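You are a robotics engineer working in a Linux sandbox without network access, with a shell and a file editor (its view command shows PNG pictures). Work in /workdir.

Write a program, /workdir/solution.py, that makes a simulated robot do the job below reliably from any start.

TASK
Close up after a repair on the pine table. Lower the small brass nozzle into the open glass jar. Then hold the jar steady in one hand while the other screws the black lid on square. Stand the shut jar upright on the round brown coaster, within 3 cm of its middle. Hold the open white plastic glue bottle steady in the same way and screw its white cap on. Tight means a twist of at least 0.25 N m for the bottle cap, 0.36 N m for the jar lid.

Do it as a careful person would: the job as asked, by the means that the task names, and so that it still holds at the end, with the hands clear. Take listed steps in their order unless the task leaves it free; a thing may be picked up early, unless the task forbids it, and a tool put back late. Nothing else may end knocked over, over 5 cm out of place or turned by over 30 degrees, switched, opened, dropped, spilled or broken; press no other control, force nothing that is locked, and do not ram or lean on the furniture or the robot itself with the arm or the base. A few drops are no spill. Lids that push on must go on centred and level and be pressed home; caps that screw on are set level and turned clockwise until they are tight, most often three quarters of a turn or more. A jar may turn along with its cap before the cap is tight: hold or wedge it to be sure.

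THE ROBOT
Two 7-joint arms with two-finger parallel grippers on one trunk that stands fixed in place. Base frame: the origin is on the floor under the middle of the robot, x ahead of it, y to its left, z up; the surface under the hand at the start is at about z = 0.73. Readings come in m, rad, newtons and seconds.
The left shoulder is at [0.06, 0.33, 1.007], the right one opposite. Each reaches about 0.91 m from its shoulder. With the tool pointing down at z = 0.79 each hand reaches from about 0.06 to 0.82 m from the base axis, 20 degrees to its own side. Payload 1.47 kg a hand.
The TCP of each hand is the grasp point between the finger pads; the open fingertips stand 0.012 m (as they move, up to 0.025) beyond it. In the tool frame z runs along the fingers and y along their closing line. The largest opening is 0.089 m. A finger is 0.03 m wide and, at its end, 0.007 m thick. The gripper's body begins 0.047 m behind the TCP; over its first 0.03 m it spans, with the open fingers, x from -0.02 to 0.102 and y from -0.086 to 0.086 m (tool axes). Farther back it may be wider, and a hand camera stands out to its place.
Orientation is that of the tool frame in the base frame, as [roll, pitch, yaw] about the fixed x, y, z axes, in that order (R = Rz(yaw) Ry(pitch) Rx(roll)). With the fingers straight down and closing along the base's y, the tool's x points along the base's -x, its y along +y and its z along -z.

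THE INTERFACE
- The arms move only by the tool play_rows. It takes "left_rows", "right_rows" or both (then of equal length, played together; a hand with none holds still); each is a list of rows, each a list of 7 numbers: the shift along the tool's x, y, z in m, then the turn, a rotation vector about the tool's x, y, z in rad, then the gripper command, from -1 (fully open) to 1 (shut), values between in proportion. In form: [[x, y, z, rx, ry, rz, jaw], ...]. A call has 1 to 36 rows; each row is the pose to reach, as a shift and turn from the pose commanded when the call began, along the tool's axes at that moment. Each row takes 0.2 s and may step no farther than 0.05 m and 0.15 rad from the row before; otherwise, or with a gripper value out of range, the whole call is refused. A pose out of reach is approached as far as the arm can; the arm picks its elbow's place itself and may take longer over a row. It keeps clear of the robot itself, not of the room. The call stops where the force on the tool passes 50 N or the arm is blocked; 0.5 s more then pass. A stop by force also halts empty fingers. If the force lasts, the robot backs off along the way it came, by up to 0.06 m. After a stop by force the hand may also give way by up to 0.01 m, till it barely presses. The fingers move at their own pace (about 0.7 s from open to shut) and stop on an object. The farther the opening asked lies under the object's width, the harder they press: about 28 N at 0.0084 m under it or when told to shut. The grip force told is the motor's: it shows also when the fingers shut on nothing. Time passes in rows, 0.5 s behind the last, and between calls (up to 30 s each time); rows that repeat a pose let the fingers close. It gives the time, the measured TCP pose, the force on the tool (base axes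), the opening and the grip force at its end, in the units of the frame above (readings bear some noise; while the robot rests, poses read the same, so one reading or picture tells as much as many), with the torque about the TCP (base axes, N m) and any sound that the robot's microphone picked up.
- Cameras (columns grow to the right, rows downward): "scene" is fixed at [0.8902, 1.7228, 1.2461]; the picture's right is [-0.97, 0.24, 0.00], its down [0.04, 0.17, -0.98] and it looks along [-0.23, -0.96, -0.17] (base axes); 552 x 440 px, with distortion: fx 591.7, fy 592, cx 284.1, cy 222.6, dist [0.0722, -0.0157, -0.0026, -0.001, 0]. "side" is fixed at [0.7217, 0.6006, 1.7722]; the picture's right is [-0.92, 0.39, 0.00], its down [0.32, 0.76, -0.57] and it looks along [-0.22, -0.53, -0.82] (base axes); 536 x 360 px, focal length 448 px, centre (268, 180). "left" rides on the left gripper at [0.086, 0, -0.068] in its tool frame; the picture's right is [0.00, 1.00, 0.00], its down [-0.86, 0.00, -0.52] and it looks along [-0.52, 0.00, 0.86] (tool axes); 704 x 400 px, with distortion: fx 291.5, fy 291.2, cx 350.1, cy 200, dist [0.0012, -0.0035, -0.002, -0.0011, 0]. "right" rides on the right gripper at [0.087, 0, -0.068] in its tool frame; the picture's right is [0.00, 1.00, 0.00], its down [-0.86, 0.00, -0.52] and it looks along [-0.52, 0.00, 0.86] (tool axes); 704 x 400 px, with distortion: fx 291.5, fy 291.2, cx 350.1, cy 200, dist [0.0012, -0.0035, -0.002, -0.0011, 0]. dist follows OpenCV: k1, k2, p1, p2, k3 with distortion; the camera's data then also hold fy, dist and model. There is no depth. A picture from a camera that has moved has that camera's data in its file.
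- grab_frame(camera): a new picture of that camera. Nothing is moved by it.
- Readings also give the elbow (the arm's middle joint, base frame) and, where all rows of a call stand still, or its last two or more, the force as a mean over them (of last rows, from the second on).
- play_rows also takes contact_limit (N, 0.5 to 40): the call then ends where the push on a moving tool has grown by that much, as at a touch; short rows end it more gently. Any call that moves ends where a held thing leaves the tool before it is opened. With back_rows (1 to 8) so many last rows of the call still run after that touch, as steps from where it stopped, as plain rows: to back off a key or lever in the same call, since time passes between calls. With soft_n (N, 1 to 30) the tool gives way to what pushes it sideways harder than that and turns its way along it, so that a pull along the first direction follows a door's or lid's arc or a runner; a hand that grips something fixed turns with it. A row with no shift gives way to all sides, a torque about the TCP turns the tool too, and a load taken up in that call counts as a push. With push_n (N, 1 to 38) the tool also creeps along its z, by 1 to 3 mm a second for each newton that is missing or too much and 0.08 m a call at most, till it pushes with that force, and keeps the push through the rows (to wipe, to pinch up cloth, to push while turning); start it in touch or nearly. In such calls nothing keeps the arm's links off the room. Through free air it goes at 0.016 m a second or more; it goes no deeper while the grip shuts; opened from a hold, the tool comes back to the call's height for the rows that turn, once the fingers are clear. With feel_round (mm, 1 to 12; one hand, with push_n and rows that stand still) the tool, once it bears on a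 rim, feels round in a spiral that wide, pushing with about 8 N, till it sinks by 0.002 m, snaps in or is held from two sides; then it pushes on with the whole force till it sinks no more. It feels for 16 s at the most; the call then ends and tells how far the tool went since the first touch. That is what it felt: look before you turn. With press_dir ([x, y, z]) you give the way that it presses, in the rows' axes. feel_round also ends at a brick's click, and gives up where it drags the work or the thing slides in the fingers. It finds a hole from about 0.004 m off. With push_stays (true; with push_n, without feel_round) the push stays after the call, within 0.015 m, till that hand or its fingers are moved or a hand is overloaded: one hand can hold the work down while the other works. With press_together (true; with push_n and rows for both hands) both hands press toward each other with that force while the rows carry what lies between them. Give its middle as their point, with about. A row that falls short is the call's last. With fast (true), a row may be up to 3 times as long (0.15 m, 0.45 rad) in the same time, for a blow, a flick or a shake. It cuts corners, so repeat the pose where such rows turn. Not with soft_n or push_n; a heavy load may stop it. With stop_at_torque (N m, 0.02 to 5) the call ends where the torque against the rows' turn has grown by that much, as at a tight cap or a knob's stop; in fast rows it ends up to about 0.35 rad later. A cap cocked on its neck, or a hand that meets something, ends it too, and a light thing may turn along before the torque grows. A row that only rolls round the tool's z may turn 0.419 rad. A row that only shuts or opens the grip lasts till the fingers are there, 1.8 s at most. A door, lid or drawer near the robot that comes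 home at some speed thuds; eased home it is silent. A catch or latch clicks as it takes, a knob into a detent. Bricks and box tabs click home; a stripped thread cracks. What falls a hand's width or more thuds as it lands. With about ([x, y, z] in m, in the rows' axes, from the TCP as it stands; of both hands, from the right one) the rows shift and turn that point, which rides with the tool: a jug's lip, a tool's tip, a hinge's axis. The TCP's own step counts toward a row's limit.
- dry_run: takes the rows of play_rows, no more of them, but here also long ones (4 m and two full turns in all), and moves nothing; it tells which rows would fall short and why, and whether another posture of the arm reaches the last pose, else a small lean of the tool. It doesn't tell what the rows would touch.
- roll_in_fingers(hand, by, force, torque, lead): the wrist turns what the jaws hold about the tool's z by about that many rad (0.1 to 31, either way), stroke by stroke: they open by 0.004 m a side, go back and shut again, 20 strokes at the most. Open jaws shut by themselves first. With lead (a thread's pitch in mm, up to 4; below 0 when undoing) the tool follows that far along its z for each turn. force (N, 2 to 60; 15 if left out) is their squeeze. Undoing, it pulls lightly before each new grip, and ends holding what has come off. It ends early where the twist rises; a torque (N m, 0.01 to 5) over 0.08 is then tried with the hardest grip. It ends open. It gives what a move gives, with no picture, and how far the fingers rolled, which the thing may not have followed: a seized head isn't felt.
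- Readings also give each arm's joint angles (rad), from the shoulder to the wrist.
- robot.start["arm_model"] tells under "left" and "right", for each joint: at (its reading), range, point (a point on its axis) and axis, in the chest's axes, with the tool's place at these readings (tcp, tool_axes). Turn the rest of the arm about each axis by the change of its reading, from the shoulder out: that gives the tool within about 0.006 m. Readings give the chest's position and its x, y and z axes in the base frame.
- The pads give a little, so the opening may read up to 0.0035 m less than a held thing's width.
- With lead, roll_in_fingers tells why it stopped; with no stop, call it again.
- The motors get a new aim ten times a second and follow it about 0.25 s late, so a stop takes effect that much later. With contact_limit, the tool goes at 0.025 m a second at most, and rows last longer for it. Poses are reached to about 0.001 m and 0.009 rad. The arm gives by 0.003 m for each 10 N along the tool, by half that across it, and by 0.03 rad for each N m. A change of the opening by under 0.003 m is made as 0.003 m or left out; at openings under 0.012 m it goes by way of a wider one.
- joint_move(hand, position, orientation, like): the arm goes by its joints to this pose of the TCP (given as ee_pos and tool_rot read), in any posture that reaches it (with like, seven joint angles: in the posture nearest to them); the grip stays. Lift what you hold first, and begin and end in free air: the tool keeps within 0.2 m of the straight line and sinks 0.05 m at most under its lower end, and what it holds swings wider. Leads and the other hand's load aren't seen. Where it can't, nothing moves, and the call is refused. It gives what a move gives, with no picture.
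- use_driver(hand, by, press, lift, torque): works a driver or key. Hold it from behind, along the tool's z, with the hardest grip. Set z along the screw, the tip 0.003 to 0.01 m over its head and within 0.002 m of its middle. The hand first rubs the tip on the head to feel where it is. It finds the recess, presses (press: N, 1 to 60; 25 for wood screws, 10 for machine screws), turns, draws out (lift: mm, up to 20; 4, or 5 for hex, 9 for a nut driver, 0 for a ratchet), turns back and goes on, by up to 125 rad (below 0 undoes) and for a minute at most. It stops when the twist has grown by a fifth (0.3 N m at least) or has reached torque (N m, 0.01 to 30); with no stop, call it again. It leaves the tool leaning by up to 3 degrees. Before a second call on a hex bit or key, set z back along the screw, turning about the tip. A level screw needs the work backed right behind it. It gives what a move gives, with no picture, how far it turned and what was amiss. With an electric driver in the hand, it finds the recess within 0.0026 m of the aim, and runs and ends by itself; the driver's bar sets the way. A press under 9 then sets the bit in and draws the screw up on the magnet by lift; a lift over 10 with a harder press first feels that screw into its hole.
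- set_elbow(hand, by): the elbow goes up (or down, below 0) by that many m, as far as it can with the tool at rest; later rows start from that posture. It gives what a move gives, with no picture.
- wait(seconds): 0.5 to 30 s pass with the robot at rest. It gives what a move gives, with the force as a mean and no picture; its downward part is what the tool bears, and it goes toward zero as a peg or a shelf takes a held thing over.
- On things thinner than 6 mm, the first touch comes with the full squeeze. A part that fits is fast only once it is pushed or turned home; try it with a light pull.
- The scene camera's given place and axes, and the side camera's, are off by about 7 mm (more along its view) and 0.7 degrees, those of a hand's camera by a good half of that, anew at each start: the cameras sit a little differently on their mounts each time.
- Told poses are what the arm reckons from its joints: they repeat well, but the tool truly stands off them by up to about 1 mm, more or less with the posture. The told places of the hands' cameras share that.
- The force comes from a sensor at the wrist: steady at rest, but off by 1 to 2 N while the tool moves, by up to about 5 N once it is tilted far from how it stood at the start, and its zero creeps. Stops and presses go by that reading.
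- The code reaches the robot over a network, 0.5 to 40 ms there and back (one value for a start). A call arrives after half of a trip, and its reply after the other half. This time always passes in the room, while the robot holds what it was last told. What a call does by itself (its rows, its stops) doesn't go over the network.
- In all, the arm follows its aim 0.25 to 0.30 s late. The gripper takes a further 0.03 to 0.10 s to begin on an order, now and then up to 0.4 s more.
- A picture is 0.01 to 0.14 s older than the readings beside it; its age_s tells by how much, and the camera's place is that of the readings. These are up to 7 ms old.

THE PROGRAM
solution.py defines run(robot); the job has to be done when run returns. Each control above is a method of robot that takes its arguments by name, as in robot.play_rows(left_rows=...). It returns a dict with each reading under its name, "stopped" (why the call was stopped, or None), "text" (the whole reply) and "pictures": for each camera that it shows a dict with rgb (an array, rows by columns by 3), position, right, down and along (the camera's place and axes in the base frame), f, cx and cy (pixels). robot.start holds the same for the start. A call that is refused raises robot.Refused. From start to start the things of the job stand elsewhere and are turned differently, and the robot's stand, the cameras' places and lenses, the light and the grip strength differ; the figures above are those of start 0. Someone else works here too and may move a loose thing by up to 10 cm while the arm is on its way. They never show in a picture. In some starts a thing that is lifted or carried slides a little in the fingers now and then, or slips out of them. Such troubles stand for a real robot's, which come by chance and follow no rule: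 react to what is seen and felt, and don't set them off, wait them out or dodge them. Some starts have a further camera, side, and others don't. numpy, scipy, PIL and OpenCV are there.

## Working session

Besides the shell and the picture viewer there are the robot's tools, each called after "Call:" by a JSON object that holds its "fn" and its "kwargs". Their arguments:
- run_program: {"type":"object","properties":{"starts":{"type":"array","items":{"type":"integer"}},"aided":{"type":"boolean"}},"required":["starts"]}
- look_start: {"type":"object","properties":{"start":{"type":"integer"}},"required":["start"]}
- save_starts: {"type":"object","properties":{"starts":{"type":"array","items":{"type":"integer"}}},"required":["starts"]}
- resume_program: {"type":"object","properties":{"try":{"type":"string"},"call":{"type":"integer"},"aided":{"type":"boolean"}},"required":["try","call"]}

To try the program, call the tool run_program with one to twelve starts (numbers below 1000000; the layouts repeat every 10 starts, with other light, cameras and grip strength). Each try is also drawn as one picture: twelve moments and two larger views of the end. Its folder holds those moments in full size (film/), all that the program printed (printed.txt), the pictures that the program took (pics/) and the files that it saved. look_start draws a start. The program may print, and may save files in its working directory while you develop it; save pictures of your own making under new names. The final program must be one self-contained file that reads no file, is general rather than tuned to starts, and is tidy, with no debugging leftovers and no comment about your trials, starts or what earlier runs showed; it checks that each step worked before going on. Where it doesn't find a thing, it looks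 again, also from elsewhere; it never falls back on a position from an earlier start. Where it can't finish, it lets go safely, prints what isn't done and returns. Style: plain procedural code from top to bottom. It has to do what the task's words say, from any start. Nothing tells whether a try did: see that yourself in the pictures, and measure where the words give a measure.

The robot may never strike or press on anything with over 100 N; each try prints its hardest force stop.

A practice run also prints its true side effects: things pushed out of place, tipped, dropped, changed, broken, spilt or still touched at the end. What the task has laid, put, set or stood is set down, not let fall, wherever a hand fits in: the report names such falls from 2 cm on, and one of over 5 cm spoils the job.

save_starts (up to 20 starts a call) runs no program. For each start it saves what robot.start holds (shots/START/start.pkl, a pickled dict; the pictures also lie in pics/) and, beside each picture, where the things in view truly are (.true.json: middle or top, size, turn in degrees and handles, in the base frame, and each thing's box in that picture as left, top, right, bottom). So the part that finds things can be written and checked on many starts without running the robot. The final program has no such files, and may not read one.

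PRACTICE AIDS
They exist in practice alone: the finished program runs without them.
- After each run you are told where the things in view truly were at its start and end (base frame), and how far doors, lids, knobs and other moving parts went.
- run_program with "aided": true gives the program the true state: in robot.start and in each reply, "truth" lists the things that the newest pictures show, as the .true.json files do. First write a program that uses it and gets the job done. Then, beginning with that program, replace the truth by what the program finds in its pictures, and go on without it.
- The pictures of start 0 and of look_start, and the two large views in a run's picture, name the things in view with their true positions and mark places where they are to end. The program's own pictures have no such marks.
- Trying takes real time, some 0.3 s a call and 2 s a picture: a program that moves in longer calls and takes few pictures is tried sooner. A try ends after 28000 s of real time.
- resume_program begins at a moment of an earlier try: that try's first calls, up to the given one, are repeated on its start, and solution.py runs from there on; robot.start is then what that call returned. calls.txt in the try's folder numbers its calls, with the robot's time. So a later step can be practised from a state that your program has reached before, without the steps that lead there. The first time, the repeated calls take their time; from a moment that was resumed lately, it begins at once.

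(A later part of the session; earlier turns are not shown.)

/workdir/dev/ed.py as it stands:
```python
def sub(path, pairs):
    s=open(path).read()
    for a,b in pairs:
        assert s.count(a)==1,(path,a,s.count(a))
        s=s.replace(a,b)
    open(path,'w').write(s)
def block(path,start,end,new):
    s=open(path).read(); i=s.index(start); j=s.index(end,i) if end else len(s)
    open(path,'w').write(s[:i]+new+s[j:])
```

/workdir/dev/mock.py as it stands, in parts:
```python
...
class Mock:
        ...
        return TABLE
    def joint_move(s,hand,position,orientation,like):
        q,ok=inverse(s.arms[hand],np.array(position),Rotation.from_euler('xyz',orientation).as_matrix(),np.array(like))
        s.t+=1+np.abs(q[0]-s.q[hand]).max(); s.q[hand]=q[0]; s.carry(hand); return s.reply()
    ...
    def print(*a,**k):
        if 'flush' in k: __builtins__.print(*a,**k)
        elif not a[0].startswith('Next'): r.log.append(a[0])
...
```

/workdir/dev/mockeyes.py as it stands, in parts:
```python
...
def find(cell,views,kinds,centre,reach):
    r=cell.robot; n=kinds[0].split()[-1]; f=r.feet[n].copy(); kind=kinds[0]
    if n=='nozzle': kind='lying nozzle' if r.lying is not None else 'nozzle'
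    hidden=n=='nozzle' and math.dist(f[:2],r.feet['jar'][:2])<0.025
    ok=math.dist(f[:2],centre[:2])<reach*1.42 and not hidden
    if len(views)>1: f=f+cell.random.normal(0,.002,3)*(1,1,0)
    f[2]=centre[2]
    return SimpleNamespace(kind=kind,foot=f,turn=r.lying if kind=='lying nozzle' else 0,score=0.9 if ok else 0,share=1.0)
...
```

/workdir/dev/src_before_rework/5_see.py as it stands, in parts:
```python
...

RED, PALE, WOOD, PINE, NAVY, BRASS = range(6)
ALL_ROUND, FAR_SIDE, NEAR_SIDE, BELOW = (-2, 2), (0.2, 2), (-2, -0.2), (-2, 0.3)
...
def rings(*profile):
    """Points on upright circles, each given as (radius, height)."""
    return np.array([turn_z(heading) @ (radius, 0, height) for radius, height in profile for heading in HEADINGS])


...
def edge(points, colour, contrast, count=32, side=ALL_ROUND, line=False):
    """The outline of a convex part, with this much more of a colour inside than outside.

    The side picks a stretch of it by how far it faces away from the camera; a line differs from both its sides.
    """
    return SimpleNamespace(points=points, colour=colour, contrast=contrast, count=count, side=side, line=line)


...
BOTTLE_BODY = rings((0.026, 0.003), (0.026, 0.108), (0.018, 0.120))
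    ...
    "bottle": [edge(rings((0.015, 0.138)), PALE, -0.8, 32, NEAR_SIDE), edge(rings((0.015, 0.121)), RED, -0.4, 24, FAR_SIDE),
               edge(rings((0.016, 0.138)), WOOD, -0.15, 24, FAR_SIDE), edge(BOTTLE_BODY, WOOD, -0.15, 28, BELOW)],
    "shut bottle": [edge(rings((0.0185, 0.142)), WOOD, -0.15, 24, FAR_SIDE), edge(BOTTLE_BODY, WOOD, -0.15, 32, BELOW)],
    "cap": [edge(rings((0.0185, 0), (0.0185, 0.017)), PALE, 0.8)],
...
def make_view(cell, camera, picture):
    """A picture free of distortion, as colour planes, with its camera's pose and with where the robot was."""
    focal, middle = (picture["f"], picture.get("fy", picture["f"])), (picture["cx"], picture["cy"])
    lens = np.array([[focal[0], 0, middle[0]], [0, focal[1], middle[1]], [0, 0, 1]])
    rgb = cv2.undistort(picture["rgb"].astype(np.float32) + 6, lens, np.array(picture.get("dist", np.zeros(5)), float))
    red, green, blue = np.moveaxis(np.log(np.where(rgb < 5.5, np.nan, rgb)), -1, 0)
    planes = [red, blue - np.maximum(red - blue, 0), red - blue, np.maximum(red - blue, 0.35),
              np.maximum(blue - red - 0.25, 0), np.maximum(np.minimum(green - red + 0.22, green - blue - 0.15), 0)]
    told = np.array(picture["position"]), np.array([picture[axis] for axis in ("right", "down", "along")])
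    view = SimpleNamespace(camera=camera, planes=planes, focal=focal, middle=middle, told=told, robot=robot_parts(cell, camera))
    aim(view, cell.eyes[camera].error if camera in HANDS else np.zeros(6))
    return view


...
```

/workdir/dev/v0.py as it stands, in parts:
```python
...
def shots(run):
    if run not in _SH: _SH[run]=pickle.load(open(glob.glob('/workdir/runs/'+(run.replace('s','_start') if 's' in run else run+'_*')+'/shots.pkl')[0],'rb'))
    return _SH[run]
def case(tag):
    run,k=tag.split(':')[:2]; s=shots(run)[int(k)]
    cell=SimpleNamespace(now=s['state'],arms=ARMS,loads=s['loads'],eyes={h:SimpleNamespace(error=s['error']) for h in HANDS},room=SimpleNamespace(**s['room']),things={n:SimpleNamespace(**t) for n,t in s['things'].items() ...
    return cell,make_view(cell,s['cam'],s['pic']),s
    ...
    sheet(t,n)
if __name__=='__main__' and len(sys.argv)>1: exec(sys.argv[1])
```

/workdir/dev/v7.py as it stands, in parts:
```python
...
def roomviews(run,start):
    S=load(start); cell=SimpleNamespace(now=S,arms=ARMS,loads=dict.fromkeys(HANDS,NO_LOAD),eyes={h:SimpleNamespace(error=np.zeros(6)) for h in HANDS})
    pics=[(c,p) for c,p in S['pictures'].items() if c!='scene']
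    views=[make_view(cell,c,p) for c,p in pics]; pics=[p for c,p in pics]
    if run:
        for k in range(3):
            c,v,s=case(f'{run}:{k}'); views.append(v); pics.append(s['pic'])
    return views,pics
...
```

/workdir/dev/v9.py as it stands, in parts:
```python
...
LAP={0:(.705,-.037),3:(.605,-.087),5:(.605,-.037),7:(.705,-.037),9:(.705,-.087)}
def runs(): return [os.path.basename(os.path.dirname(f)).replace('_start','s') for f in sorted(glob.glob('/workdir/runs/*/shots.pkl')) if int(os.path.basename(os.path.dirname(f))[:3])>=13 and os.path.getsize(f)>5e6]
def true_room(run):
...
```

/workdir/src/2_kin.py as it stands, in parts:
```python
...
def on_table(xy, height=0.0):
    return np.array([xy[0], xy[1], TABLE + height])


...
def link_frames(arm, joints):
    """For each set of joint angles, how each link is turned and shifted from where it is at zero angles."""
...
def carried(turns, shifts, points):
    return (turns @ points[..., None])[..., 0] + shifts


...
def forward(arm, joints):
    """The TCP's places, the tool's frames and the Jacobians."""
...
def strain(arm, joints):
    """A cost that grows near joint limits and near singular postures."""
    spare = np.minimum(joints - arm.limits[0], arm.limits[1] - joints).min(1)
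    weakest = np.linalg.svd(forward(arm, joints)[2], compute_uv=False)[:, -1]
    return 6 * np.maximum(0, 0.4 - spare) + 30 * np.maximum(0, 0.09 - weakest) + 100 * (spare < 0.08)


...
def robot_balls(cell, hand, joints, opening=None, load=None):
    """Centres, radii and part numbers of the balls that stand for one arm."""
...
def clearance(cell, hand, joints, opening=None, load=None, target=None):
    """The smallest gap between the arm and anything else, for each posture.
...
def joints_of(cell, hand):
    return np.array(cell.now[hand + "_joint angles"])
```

```bash
cd /workdir; cat > /tmp/k.py <<'EOF'
import sys; sys.path.insert(0,'/workdir/dev')
from v0 import *
S=shots('022s8')
for k in (0,61,62,160,161):
    s=S[k]; print(k,s['cam'],s['state']['time'],s['state']['right_joint angles'],s['state']['right_ee_pos'],s['state']['right_elbow'], s['room']['table'][0], s['room']['table'][1][:2,0])
    cell,_,_=case(f'022s8:{k}')
    (c,),r,p=robot_balls(cell,'right',joints_of(cell,'right'))
    for link in (2,3,4,5):
        i=np.flatnonzero(p==link); i=i[np.argmin((c[:,1]-r)[i])]; print('  nearest wall',p[i],c[i],c[i,1]-r[i])
    print('  gap',clearance(cell,'right',joints_of(cell,'right')))
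EOF
python /tmp/k.py; sed -n 355,366p runs/022_start8/calls.txt; sed -n 778,788p runs/022_start8/calls.txt
```

```text
0 left 2.7 [0.354, -0.412, -0.054, 2.098, -0.021, 1.456, -2.834] [0.4017, -0.2299, 1.0874] [-0.004, -0.3569, 1.296] [ 0.6076 -0.0175  0.73  ] [ 1.     -0.0053]
  nearest wall 2 [-0.0115 -0.3563  1.1811] -0.41228092357862095
  nearest wall 3 [ 0.0019 -0.3757  1.296 ] -0.43266439277047947
  nearest wall 4 [ 0.02   -0.4329  1.2947] -0.48785305278754576
  nearest wall 5 [ 0.2796 -0.3439  1.3426] -0.38589727191342466
  gap [-0.0095]
61 right 796.3 [0.583, 0.134, 0.792, 1.866, -0.101, 1.189, -1.21] [0.1779, 0.1574, 0.9875] [0.1031, -0.2569, 1.292] [ 0.6052 -0.0157  0.73  ] [1. 0.]
  nearest wall 2 [ 0.0744 -0.3203  1.1358] -0.37633717418077967
  nearest wall 3 [ 0.0811 -0.3159  1.1953] -0.37193981858862785
  nearest wall 4 [ 0.1805 -0.2728  1.2848] -0.32778810320499124
  nearest wall 5 [ 0.1398 -0.0769  1.3006] -0.1268625500589013
  gap [0.0257]
62 left 824.3 [0.122, -0.878, 0.138, 2.18, -0.309, 1.48, -1.489] [0.338, -0.3229, 1.2123] [-0.132, -0.3462, 1.234] [ 0.6052 -0.0157  0.73  ] [1. 0.]
  nearest wall 2 [-0.0852 -0.3477  1.1284] -0.40370448117248314
  nearest wall 3 [-0.1276 -0.3656  1.2363] -0.42259375547048295
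  nearest wall 4 [-0.1151 -0.4239  1.2427] -0.47891030959107955
  nearest wall 5 [ 0.1056 -0.3472  1.4062] -0.3892137996682697
  gap [0.0008]
160 right 1971.1 [0.649, 0.501, 0.237, 1.168, -0.475, 1.894, 2.396] [0.4836, -0.0278, 1.0471] [0.1999, -0.2081, 1.2399] [ 0.6052 -0.0157  0.73  ] [1. 0.]
  nearest wall 2 [ 0.0418 -0.306   1.007 ] -0.3639995349932201
  nearest wall 3 [ 0.1326 -0.2747  1.1737] -0.3307402964150385
  nearest wall 4 [ 0.2604 -0.2599  1.2304] -0.31490329144181844
  nearest wall 5 [ 0.3188 -0.0816  1.3019] -0.1316410426761307
  gap [0.0693]
161 left 1987.9 [0.417, -0.546, 0.33, 1.651, -0.291, 1.595, -0.267] [0.3322, -0.1239, 1.326] [-0.0469, -0.3589, 1.283] [ 0.6052 -0.0157  0.73  ] [1. 0.]
  nearest wall 2 [-0.0303 -0.3699  1.1694] -0.42586775947533445
  nearest wall 3 [-0.0588 -0.3825  1.2206] -0.4384888464151419
  nearest wall 4 [ 0.0037 -0.4189  1.2967] -0.4739452221507307
  nearest wall 5 [ 0.0274 -0.2645  1.4226] -0.31445217761166716
  gap [0.0057]
355 793.4 s joint_move
356 796.3 s joint_move
357 796.3 s grab_frame
358 798.4 s joint_move
359 800.4 s joint_move
360 817.5 s joint_move
361 820.3 s play_rows
362 821.7 s play_rows
363 824.3 s joint_move
364 824.3 s grab_frame
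365 827.1 s joint_move
366 827.1 s grab_frame
778 1971.1 s joint_move
779 1971.1 s grab_frame
780 1979.5 s joint_move
781 1981.8 s joint_move
782 1983.9 s play_rows
783 1987.9 s joint_move
784 1987.9 s grab_frame
785 1990.0 s joint_move
786 1990.0 s grab_frame
787 1992.3 s joint_move
788 1995.5 s joint_move
```

View /workdir/runs/022_start8/film/00_0s.png

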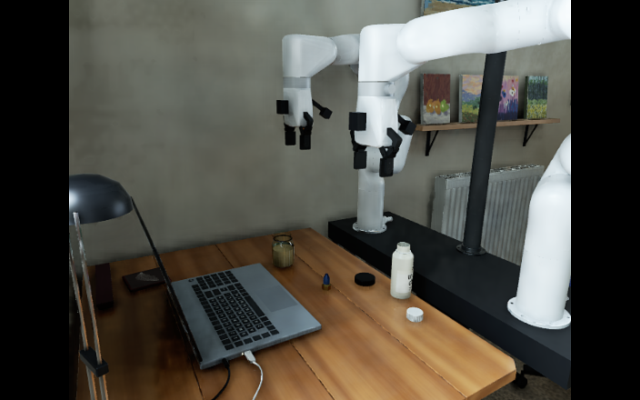

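```bash
cd /workdir; cat >> /tmp/k2.py <<'EOF'
import sys,re; sys.path.insert(0,'/workdir/dev')
from v0 import *
rows=[]
for f in sorted(glob.glob('/workdir/runs/*/log.txt')):
    for l in open(f):
        m=re.search(r'(left|right).* from (\[.*?\]) to (\[.*?\]) got (\[.*?\])',l)
        if m: rows.append((f.split('/')[3],m[1],*[np.array(eval(m[k])) for k in (2,3,4)]))
np.set_printoptions(precision=2,suppress=True,linewidth=220)
def el(arm,q,j=3):
    T,Sh=link_frames(arm,np.atleast_2d(q)); return carried(T[:,j+1],Sh[:,j+1],arm.points[j])
for r,h,a,b,g in rows:
    arm=ARMS[h]; de=el(arm,g)[0]-el(arm,b)[0]
    if np.abs(g-a).max()<0.02 or np.linalg.norm(de)<0.012: continue
    (p,p2),(R,R2),J=forward(arm,np.array([b,g]))
    print(r[:10],h[0],'|de|',np.linalg.norm(de).round(3),'tcp',p,'z',R[:,2],'wrist',el(arm,b,5)[0],'elb',el(arm,b)[0],'sv',np.linalg.svd(J,compute_uv=False)[:,-1].round(3).tolist(),'model err mm',((p2-p)*1000).round(1),'strain',strain(arm,np.array([b,g])))
EOF
python /tmp/k2.py
```

```text
014_start4 r |de| 0.052 tcp [ 0.4  -0.22  1.05] z [-0.51 -0.   -0.86] wrist [ 0.5  -0.15  1.28] elb [ 0.25 -0.1   1.03] sv [0.127, 0.142] model err mm [0.2 0.6 0. ] strain [0.34 0.  ]
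014_start4 r |de| 0.02 tcp [ 0.49 -0.41  1.14] z [-0.75 -0.58 -0.32] wrist [ 0.63 -0.21  1.2 ] elb [ 0.31 -0.18  1.07] sv [0.078, 0.078] model err mm [ 0.4  0.1 -0.1] strain [0.35 0.35]
014_start4 l |de| 0.076 tcp [0.33 0.36 1.16] z [ 0.05 -0.21 -0.98] wrist [0.27 0.46 1.39] elb [0.04 0.59 1.15] sv [0.186, 0.183] model err mm [0.  0.4 0.7] strain [0. 0.]
014_start5 l |de| 0.019 tcp [0.42 0.18 1.05] z [-0.51  0.   -0.86] wrist [0.49 0.22 1.29] elb [0.17 0.37 1.28] sv [0.089, 0.087] model err mm [-0.6  0.   0.1] strain [0.04 0.09]
014_start5 r |de| 0.083 tcp [ 0.42 -0.22  1.05] z [-0.51 -0.   -0.86] wrist [ 0.51 -0.15  1.28] elb [ 0.25 -0.11  1.05] sv [0.123, 0.142] model err mm [-0.3 -0.2  0.5] strain [0.21 0.  ]
014_start7 l |de| 0.016 tcp [0.55 0.23 1.4 ] z [ 0.79  0.52 -0.33] wrist [0.31 0.16 1.46] elb [0.12 0.4  1.29] sv [0.102, 0.104] model err mm [ 0.1  1.  -0.2] strain [0. 0.]
014_start9 l |de| 0.014 tcp [0.48 0.15 1.35] z [ 0.85  0.34 -0.4 ] wrist [0.24 0.13 1.44] elb [0.1  0.42 1.29] sv [0.151, 0.155] model err mm [-0.1 -0.1  0.2] strain [0. 0.]
014_start9 r |de| 0.013 tcp [ 0.72 -0.3   1.38] z [ 0.63 -0.77  0.1 ] wrist [ 0.51 -0.16  1.33] elb [ 0.19 -0.13  1.19] sv [0.102, 0.098] model err mm [-0.5  0.5  0.7] strain [0. 0.]
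022_start1 l |de| 0.016 tcp [0.47 0.18 1.05] z [-0.51  0.   -0.86] wrist [0.55 0.23 1.29] elb [0.23 0.38 1.24] sv [0.097, 0.098] model err mm [0.2 0.4 0.6] strain [0. 0.]
022_start4 r |de| 0.095 tcp [ 0.46 -0.37  1.27] z [-0.2  -0.57 -0.8 ] wrist [ 0.46 -0.17  1.44] elb [ 0.23 -0.15  1.18] sv [0.088, 0.072] model err mm [-0.   0.2  0.4] strain [0.07 0.53]
022_start4 r |de| 0.049 tcp [ 0.34 -0.32  1.09] z [-0.42  0.13 -0.9 ] wrist [ 0.44 -0.28  1.33] elb [ 0.26 -0.12  1.07] sv [0.162, 0.167] model err mm [-0.2  0.2 -0.3] strain [0. 0.]
022_start4 r |de| 0.02 tcp [ 0.33 -0.05  1.42] z [-0.69  0.52  0.5 ] wrist [ 0.45 -0.23  1.29] elb [ 0.11 -0.32  1.3 ] sv [0.007, 0.018] model err mm [-0.5  0.3  0. ] strain [2.5  2.16]
022_start4 r |de| 0.013 tcp [ 0.46 -0.17  0.88] z [-0.5  -0.86 -0.09] wrist [0.53 0.07 0.95] elb [ 0.24 -0.09  1.04] sv [0.073, 0.073] model err mm [-0.2  0.7  0.4] strain [0.5 0.5]
022_start4 r |de| 0.115 tcp [ 0.25 -0.02  1.05] z [-0.19 -0.22 -0.96] wrist [ 0.35 -0.02  1.29] elb [ 0.35 -0.25  1.02] sv [0.16, 0.171] model err mm [-0.4 -0.4 -0.2] strain [0. 0.]
022_start4 r |de| 0.203 tcp [ 0.44 -0.21  1.09] z [ 0.22  0.4  -0.89] wrist [ 0.32 -0.26  1.32] elb [ 0.28 -0.12  1.  ] sv [0.131, 0.199] model err mm [ 0.1 -0.4 -0.2] strain [1.29 0.  ]
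022_start8 r |de| 0.092 tcp [ 0.36 -0.25  1.35] z [ 0.66 -0.22 -0.72] wrist [ 0.14 -0.2   1.48] elb [-0.1  -0.2   1.22] sv [0.161, 0.16] model err mm [ 1. -1. -1.] strain [0. 0.]
022_start8 l |de| 0.099 tcp [0.39 0.39 1.18] z [ 0.14 -0.16 -0.98] wrist [0.31 0.49 1.41] elb [0.12 0.59 1.13] sv [0.173, 0.171] model err mm [ 0.1  0.  -0.4] strain [0. 0.]
022_start8 l |de| 0.109 tcp [0.47 0.18 1.05] z [-0.51 -0.   -0.86] wrist [0.59 0.26 1.26] elb [0.35 0.37 1.03] sv [0.099, 0.115] model err mm [-0.4 -0.3 -0.4] strain [1.56 0.  ]
```

```bash
cd /workdir; cat > dev/v13.py <<'EOF'
"""all close looks at a thing: score and error"""
from v0 import *
import v0
def looks(name,runs=None,most=14):
    out=[]
    for f in sorted(glob.glob('/workdir/runs/*/shots.pkl')):
        run=os.path.basename(os.path.dirname(f))
        if int(run[:3])<13 or os.path.getsize(f)<5e6: continue
        run=run.replace('_start','s')
        if runs and run not in runs: continue
        seen=[]
        for k,s in enumerate(shots(run)):
            if s['tag']==name and name in s['things'] and name in s['truth']:
                sig=np.r_[s['pic']['position'],np.array(s['pic']['along'])*.2,len(s['things'][name]['kind'])]
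                if all(np.abs(sig-o).max()>0.015 for o in seen) and len(seen)<most: seen.append(sig); out.append(f'{run}:{k}')
    return out
def evaluate(tags,name,tweak=None):
    R=[]
    for tag in tags:
        cell,v,s=case(tag); kd=cell.things[name].kind; c=on_table(s['truth'][name]['centre']); c[2]=cell.things[name].foot[2]
        if tweak: tweak(v,s)
        f=find(cell,[v],[kd],c+(.003,-.002,0),0.016); R.append((f.score,f.share,*((f.foot-c)[:2]*1000),kd.startswith('shut'),any(s['held'].values())))
    return np.array(R)
def table(tags,Rs):
    for k,t in enumerate(tags): print(f"{t:10} {'shut' if Rs[0][k,4] else '    '} {'held' if Rs[0][k,5] else '    '}",' | '.join(f'{R[k,0]:.2f}/{R[k,1]:.1f} {R[k,2]:5.1f} {R[k,3]:5.1f}' for R in Rs))
    for R in Rs: e=np.hypot(R[:,2],R[:,3]); print('score pct',np.percentile(R[:,0],[0,10,50]).round(2),'err',np.percentile(e,[50,80,95,100]).round(1))
if __name__=='__main__': exec(sys.argv[1])
EOF
cat > /tmp/e.py <<'EOF'
tags=looks('bottle')
def variant(colour,contrast,k=0,t=0):
    E=v0.EDGES
    E['bottle'][2].colour=E['bottle'][3].colour=E['shut bottle'][0].colour=E['shut bottle'][1].colour=colour
    E['bottle'][2].contrast=E['bottle'][3].contrast=E['shut bottle'][0].contrast=E['shut bottle'][1].contrast=contrast
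    def tweak(v,s):
        red=v.planes[RED]; blue=red-v.planes[WOOD]
        v.planes.append(blue-k*np.maximum(red-blue-t,0))
    return evaluate(tags,'bottle',tweak)
table(tags,[variant(WOOD,-.15),variant(PALE,.4),variant(6,.5,3,0),variant(6,.6,4,-.1)])
EOF
cd dev; python v13.py "$(cat /tmp/e.py)"
```

```text
013s3:29             0.73/0.9  -0.1   2.0 | 0.72/0.9  -0.1   2.1 | 0.73/0.9  -0.1   2.0 | 0.73/0.9  -0.1   1.9
013s3:30             0.64/0.8  -0.3   2.0 | 0.62/0.8  -0.5   1.9 | 0.65/0.8  -0.2   2.0 | 0.65/0.8  -0.3   1.9
013s3:33        held 0.70/1.0   1.5   1.3 | 0.62/1.0   1.5   1.9 | 0.65/1.0   1.4   2.0 | 0.68/1.0   1.6   2.0
014s5:32             0.69/0.9  -2.0   2.8 | 0.67/0.9  -2.0   2.9 | 0.69/0.9  -2.0   2.9 | 0.69/0.9  -2.0   2.9
014s5:33             0.63/0.8  -2.0   2.8 | 0.45/0.8  -2.7   2.9 | 0.58/0.8  -2.5   2.9 | 0.59/0.8  -2.4   2.9
014s7:59             0.71/0.9  -1.0   1.1 | 0.68/0.9  -1.1   1.1 | 0.69/0.9  -1.1   1.1 | 0.70/0.9  -1.1   1.1
014s7:60             0.58/0.8  -0.5   1.7 | 0.52/0.8  -0.9   2.2 | 0.57/0.8  -0.7   1.9 | 0.58/0.8  -0.6   1.8
014s7:63        held 0.61/1.0  -0.6  -0.3 | 0.69/1.0  -0.4  -0.2 | 0.68/1.0  -0.5  -0.3 | 0.67/1.0  -0.5  -0.3
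014s9:29             0.72/0.9   0.6   1.7 | 0.71/0.9   0.4   1.9 | 0.73/0.9   0.5   1.9 | 0.73/0.9   0.5   1.9
014s9:30             0.58/0.8   1.1   1.7 | 0.50/0.8   0.6   2.1 | 0.56/0.8   0.7   1.8 | 0.57/0.8   0.8   1.8
014s9:33        held 0.59/1.0  -1.7   1.7 | 0.64/1.0  -1.9   0.8 | 0.65/1.0  -2.0   0.9 | 0.65/1.0  -2.0   1.0
022s0:29             0.67/0.9   2.6  -1.1 | 0.63/0.9   2.7  -1.1 | 0.65/0.9   2.6  -1.1 | 0.66/0.9   2.6  -1.0
022s0:30             0.65/0.8   2.1  -0.9 | 0.60/0.8   3.0  -0.6 | 0.63/0.8   2.7  -0.5 | 0.64/0.8   2.5  -0.6
022s0:33        held 0.51/1.0  -0.1  -0.2 | 0.70/1.0   0.1   0.5 | 0.71/1.0   0.0   0.4 | 0.70/1.0   0.0   0.3
022s1:34             0.58/0.9   2.6   0.3 | 0.56/0.9   2.6   0.3 | 0.57/0.9   2.7   0.3 | 0.56/0.9   2.8   0.2
022s1:35             0.62/0.8   1.6   0.7 | 0.59/0.8   1.8   0.7 | 0.60/0.8   1.8   0.6 | 0.61/0.8   1.8   0.7
022s1:38        held 0.50/1.0  -0.4  -1.9 | 0.68/1.0  -0.2  -1.5 | 0.70/1.0  -0.3  -1.6 | 0.67/1.0  -0.2  -1.6
022s4:29             0.29/0.9  -0.3   3.4 | 0.57/0.9  -0.5   3.0 | 0.57/0.9  -0.6   2.9 | 0.53/0.9  -0.4   3.0
022s4:30             0.70/1.0   4.1  -0.1 | 0.68/1.0   4.1   0.1 | 0.69/1.0   4.1   0.1 | 0.69/1.0   4.2   0.1
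022s4:32             0.57/0.9   3.7   1.2 | 0.40/0.9   5.3   2.0 | 0.43/0.9   5.1   2.0 | 0.45/0.9   5.1   1.9
022s4:34             0.66/1.0   0.9  -0.2 | 0.67/1.0   1.0  -0.2 | 0.67/1.0   1.0  -0.4 | 0.67/1.0   1.0  -0.3
022s4:35             0.44/0.9   0.6   3.7 | 0.49/0.9   0.3   4.4 | 0.50/0.9   0.1   4.2 | 0.52/0.9   0.1   4.1
022s4:36             0.32/0.8   1.3   4.1 | 0.52/0.8   0.9   4.6 | 0.53/0.8   0.9   4.6 | 0.52/0.8   0.9   4.6
022s4:77             0.55/0.9   0.0  -0.3 | 0.74/0.9  -0.0  -0.2 | 0.74/0.9  -0.1  -0.1 | 0.74/0.9  -0.2  -0.1
022s4:78             0.42/0.8   0.3  -0.2 | 0.66/0.8  -0.5   0.9 | 0.67/0.8  -0.5   1.0 | 0.67/0.8  -0.5   1.0
022s4:81        held 0.56/1.0   1.7  -0.1 | 0.72/1.0   1.4   0.2 | 0.72/1.0   1.4   0.0 | 0.70/1.0   1.5  -0.0
022s4:85   shut      0.71/0.9  -0.2   1.9 | 0.74/0.9   0.2   2.0 | 0.74/0.9  -0.0   2.0 | 0.74/0.9  -0.0   2.0
022s4:86   shut      0.57/0.7  -1.0   2.7 | 0.70/0.7   0.2   3.6 | 0.70/0.7   0.4   3.6 | 0.70/0.7   0.4   3.7
022s4:87   shut      0.47/1.0   7.0   0.1 | 0.67/1.0  -0.2   0.3 | 0.66/1.0   2.7   0.7 | 0.68/1.0   2.6   0.6
022s4:89   shut      0.29/1.0  17.8   5.8 | 0.58/1.0   0.5   0.7 | 0.62/1.0   1.1   0.8 | 0.64/1.0   1.8   1.0
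022s4:90   shut      0.68/1.0   0.2   0.4 | 0.76/1.0   1.8  -0.0 | 0.76/1.0   2.0  -0.1 | 0.75/1.0   1.8  -0.1
022s5:29             0.70/0.9  -2.0   1.9 | 0.67/0.9  -2.0   1.9 | 0.70/0.9  -2.0   1.9 | 0.70/0.9  -2.0   2.0
022s5:30             0.59/0.8  -1.2   2.2 | 0.46/0.8  -1.5   2.6 | 0.57/0.8  -1.5   2.3 | 0.57/0.8  -1.4   2.3
022s5:33        held 0.55/1.0  -0.6   1.9 | 0.68/1.0  -0.3   1.7 | 0.68/1.0  -0.4   1.8 | 0.68/1.0  -0.5   1.8
022s6:35             0.67/0.9  -0.3   1.7 | 0.61/0.9  -0.3   1.7 | 0.68/0.9  -0.4   1.7 | 0.68/0.9  -0.4   1.7
022s6:36             0.56/0.8  -0.1   1.9 | 0.44/0.8  -0.6   2.3 | 0.51/0.8  -0.0   1.9 | 0.52/0.8   0.0   2.0
022s6:39        held 0.61/1.0  -1.5  -0.3 | 0.62/1.0  -1.5  -0.5 | 0.67/1.0  -1.5  -0.6 | 0.68/1.0  -1.5  -0.6
022s8:34             0.27/0.9   2.2   9.1 | 0.60/1.0  -1.3  -0.1 | 0.61/1.0  -1.4  -0.0 | 0.59/1.0  -1.4   0.1
022s8:35             0.68/1.0   1.0  -1.7 | 0.67/1.0   1.0  -1.7 | 0.68/1.0   1.1  -1.7 | 0.68/1.0   1.1  -1.7
022s8:36             0.30/1.0  -0.8   2.3 | 0.59/1.0  -0.8   0.5 | 0.59/1.0  -0.9   0.5 | 0.58/1.0  -0.9   0.6
score pct [0.27 0.32 0.59] err [ 2.   3.4  7.1 18.7]
score pct [0.4  0.48 0.63] err [2.  3.  4.4 5.7]
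score pct [0.43 0.56 0.66] err [2.  2.9 4.2 5.5]
score pct [0.45 0.52 0.67] err [2.  2.9 4.3 5.4]
```

```bash
cd /workdir; python - <<'EOF'
import sys; sys.path.insert(0,'dev')
from ed import *
sub('src/5_see.py',[("RED, PALE, WOOD, PINE, NAVY, BRASS = range(6)","RED, PALE, WHITE, WOOD, PINE, NAVY, BRASS = range(7)"),
("edge(rings((0.016, 0.138)), WOOD, -0.15, 24, FAR_SIDE), edge(BOTTLE_BODY, WOOD, -0.15, 28, BELOW)]","edge(rings((0.016, 0.138)), WHITE, 0.5, 24, FAR_SIDE), edge(BOTTLE_BODY, WHITE, 0.5, 28, BELOW)]"),
("[edge(rings((0.0185, 0.142)), WOOD, -0.15, 24, FAR_SIDE), edge(BOTTLE_BODY, WOOD, -0.15, 32, BELOW)]","[edge(rings((0.0185, 0.142)), WHITE, 0.5, 24, FAR_SIDE), edge(BOTTLE_BODY, WHITE, 0.5, 32, BELOW)]"),
("""    planes = [red, blue - np.maximum(red - blue, 0), red - blue, np.maximum(red - blue, 0.35),
              np.maximum(blue - red - 0.25, 0), np.maximum(np.minimum(green - red + 0.22, green - blue - 0.15), 0)]""",
"""    warmth = red - blue
    planes = [red, blue - np.maximum(warmth, 0), blue - 3 * np.maximum(warmth, 0), warmth, np.maximum(warmth, 0.35),
              np.maximum(-warmth - 0.25, 0), np.maximum(np.minimum(green - red + 0.22, green - blue - 0.15), 0)]"""),
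])
EOF
cd dev; export OMP_NUM_THREADS=1 OPENBLAS_NUM_THREADS=1; (python v9.py "survey_check(['bottle'],runs()[:6])" > /tmp/a.txt &  python v9.py "survey_check(['bottle'],runs()[6:])" > /tmp/b.txt; wait); cat /tmp/a.txt /tmp/b.txt
```

```text
013s3:0   | bottle 0.74/1.1 e4 (false 0.39) 3s
013s3:13  | bottle 0.75/1.1 e3 (false 0.39) 3s
013s3:21  | bottle 0.75/1.2 e3 (false 0.40) 3s
013s3:26  | bottle 0.73/1.0 e3 (false 0.50) 2s
013s3:34  | shut bottle 0.77/1.2 e1 (false 0.67!) 1s
014s4:0   | bottle 0.77/1.3 e2 (false 0.42) 3s
014s4:11  | bottle 0.73/1.4 e1 (false 0.45) 3s
014s4:18  | bottle 0.79/1.2 e1 (false 0.46) 4s
014s4:26  | bottle 0.79/1.2 e1 (false 0.45) 4s
014s5:0   | bottle 0.79/1.4 e7 (false 0.43) 5s
014s5:16  | bottle 0.77/1.3 e2 (false 0.40) 7s
014s5:24  | bottle 0.77/1.3 e2 (false 0.42) 5s
014s5:29  | bottle 0.77/1.3 e3 (false 0.46) 4s
014s5:36  | bottle 0.73/1.0 e1 (false 0.40) 3s
014s7:0   | bottle 0.79/1.2 e7 (false 0.41) 4s
014s7:17  | bottle 0.77/1.1 e1 (false 0.39) 3s
014s7:47  | bottle 0.78/1.1 e1 (false 0.36) 4s
014s7:56  | bottle 0.79/1.2 e1 (false 0.42) 3s
014s7:64  | shut bottle 0.80/1.4 e1 (false 0.52!) 1s
014s9:0   | bottle 0.74/1.1 e2 (false 0.35) 3s
014s9:13  | bottle 0.73/1.1 e2 (false 0.32) 3s
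014s9:21  | bottle 0.74/1.1 e2 (false 0.32) 2s
014s9:26  | bottle 0.73/1.1 e2 (false 0.39) 5s
014s9:34  | shut bottle 0.49/0.5 e748 UNSURE (false 0.49) 3s
022s0:0   | bottle 0.74/1.1 e5 (false 0.40) 6s
022s0:13  | bottle 0.75/1.2 e2 (false 0.37) 5s
022s0:21  | bottle 0.72/1.2 e2 (false 0.38) 3s
022s0:26  | bottle 0.71/1.2 e4 (false 0.43) 4s
022s0:34  | shut bottle 0.64/0.8 e4 (false 0.54!) 2s
022s1:0   | bottle 0.63/1.2 e4 (false 0.39) 4s
022s1:13  | bottle 0.65/1.2 e0 (false 0.43) 4s
022s1:21  | bottle 0.64/1.2 e1 (false 0.38) 4s
022s1:26  | bottle 0.66/1.2 e1 (false 0.49) 3s
022s1:31  | bottle 0.65/1.2 e1 (false 0.55) 4s
022s1:39  | shut bottle 0.64/0.9 e561 (false 0.64!) 2s
022s4:0   | bottle 0.71/1.6 e4 (false 0.39) 3s
022s4:13  | bottle 0.71/1.6 e1 (false 0.39) 2s
022s4:21  | bottle 0.73/1.5 e1 (false 0.39) 3s
022s4:26  | bottle 0.70/1.6 e1 (false 0.40) 4s
022s4:74  | bottle 0.71/1.6 e1 (false 0.46) 5s
022s4:82  | shut bottle 0.65/1.2 e2 (false 0.56) 3s
022s5:0   | bottle 0.78/1.3 e7 (false 0.43) 4s
022s5:13  | bottle 0.76/1.3 e3 (false 0.41) 3s
022s5:21  | bottle 0.76/1.4 e3 (false 0.40) 3s
022s5:26  | bottle 0.76/1.3 e2 (false 0.44) 3s
022s5:34  | shut bottle 0.81/1.5 e1 (false 0.58!) 2s
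022s6:0   | bottle 0.81/1.4 e4 (false 0.36) 3s
022s6:13  | bottle 0.67/1.4 e2 (false 0.37) 2s
022s6:21  | bottle 0.67/1.4 e2 (false 0.41) 3s
022s6:27  | bottle 0.80/1.4 e0 (false 0.36) 3s
022s6:32  | bottle 0.68/1.4 e2 (false 0.52) 3s
022s6:40  | shut bottle 0.78/1.7 e3 (false 0.61!) 3s
022s8:0   | bottle 0.78/1.1 e1 (false 0.37) 5s
022s8:13  | bottle 0.77/1.1 e1 (false 0.34) 3s
022s8:26  | bottle 0.71/2.0 e1 (false 0.35) 6s
022s8:31  | bottle 0.77/1.1 e1 (false 0.39) 4s
```

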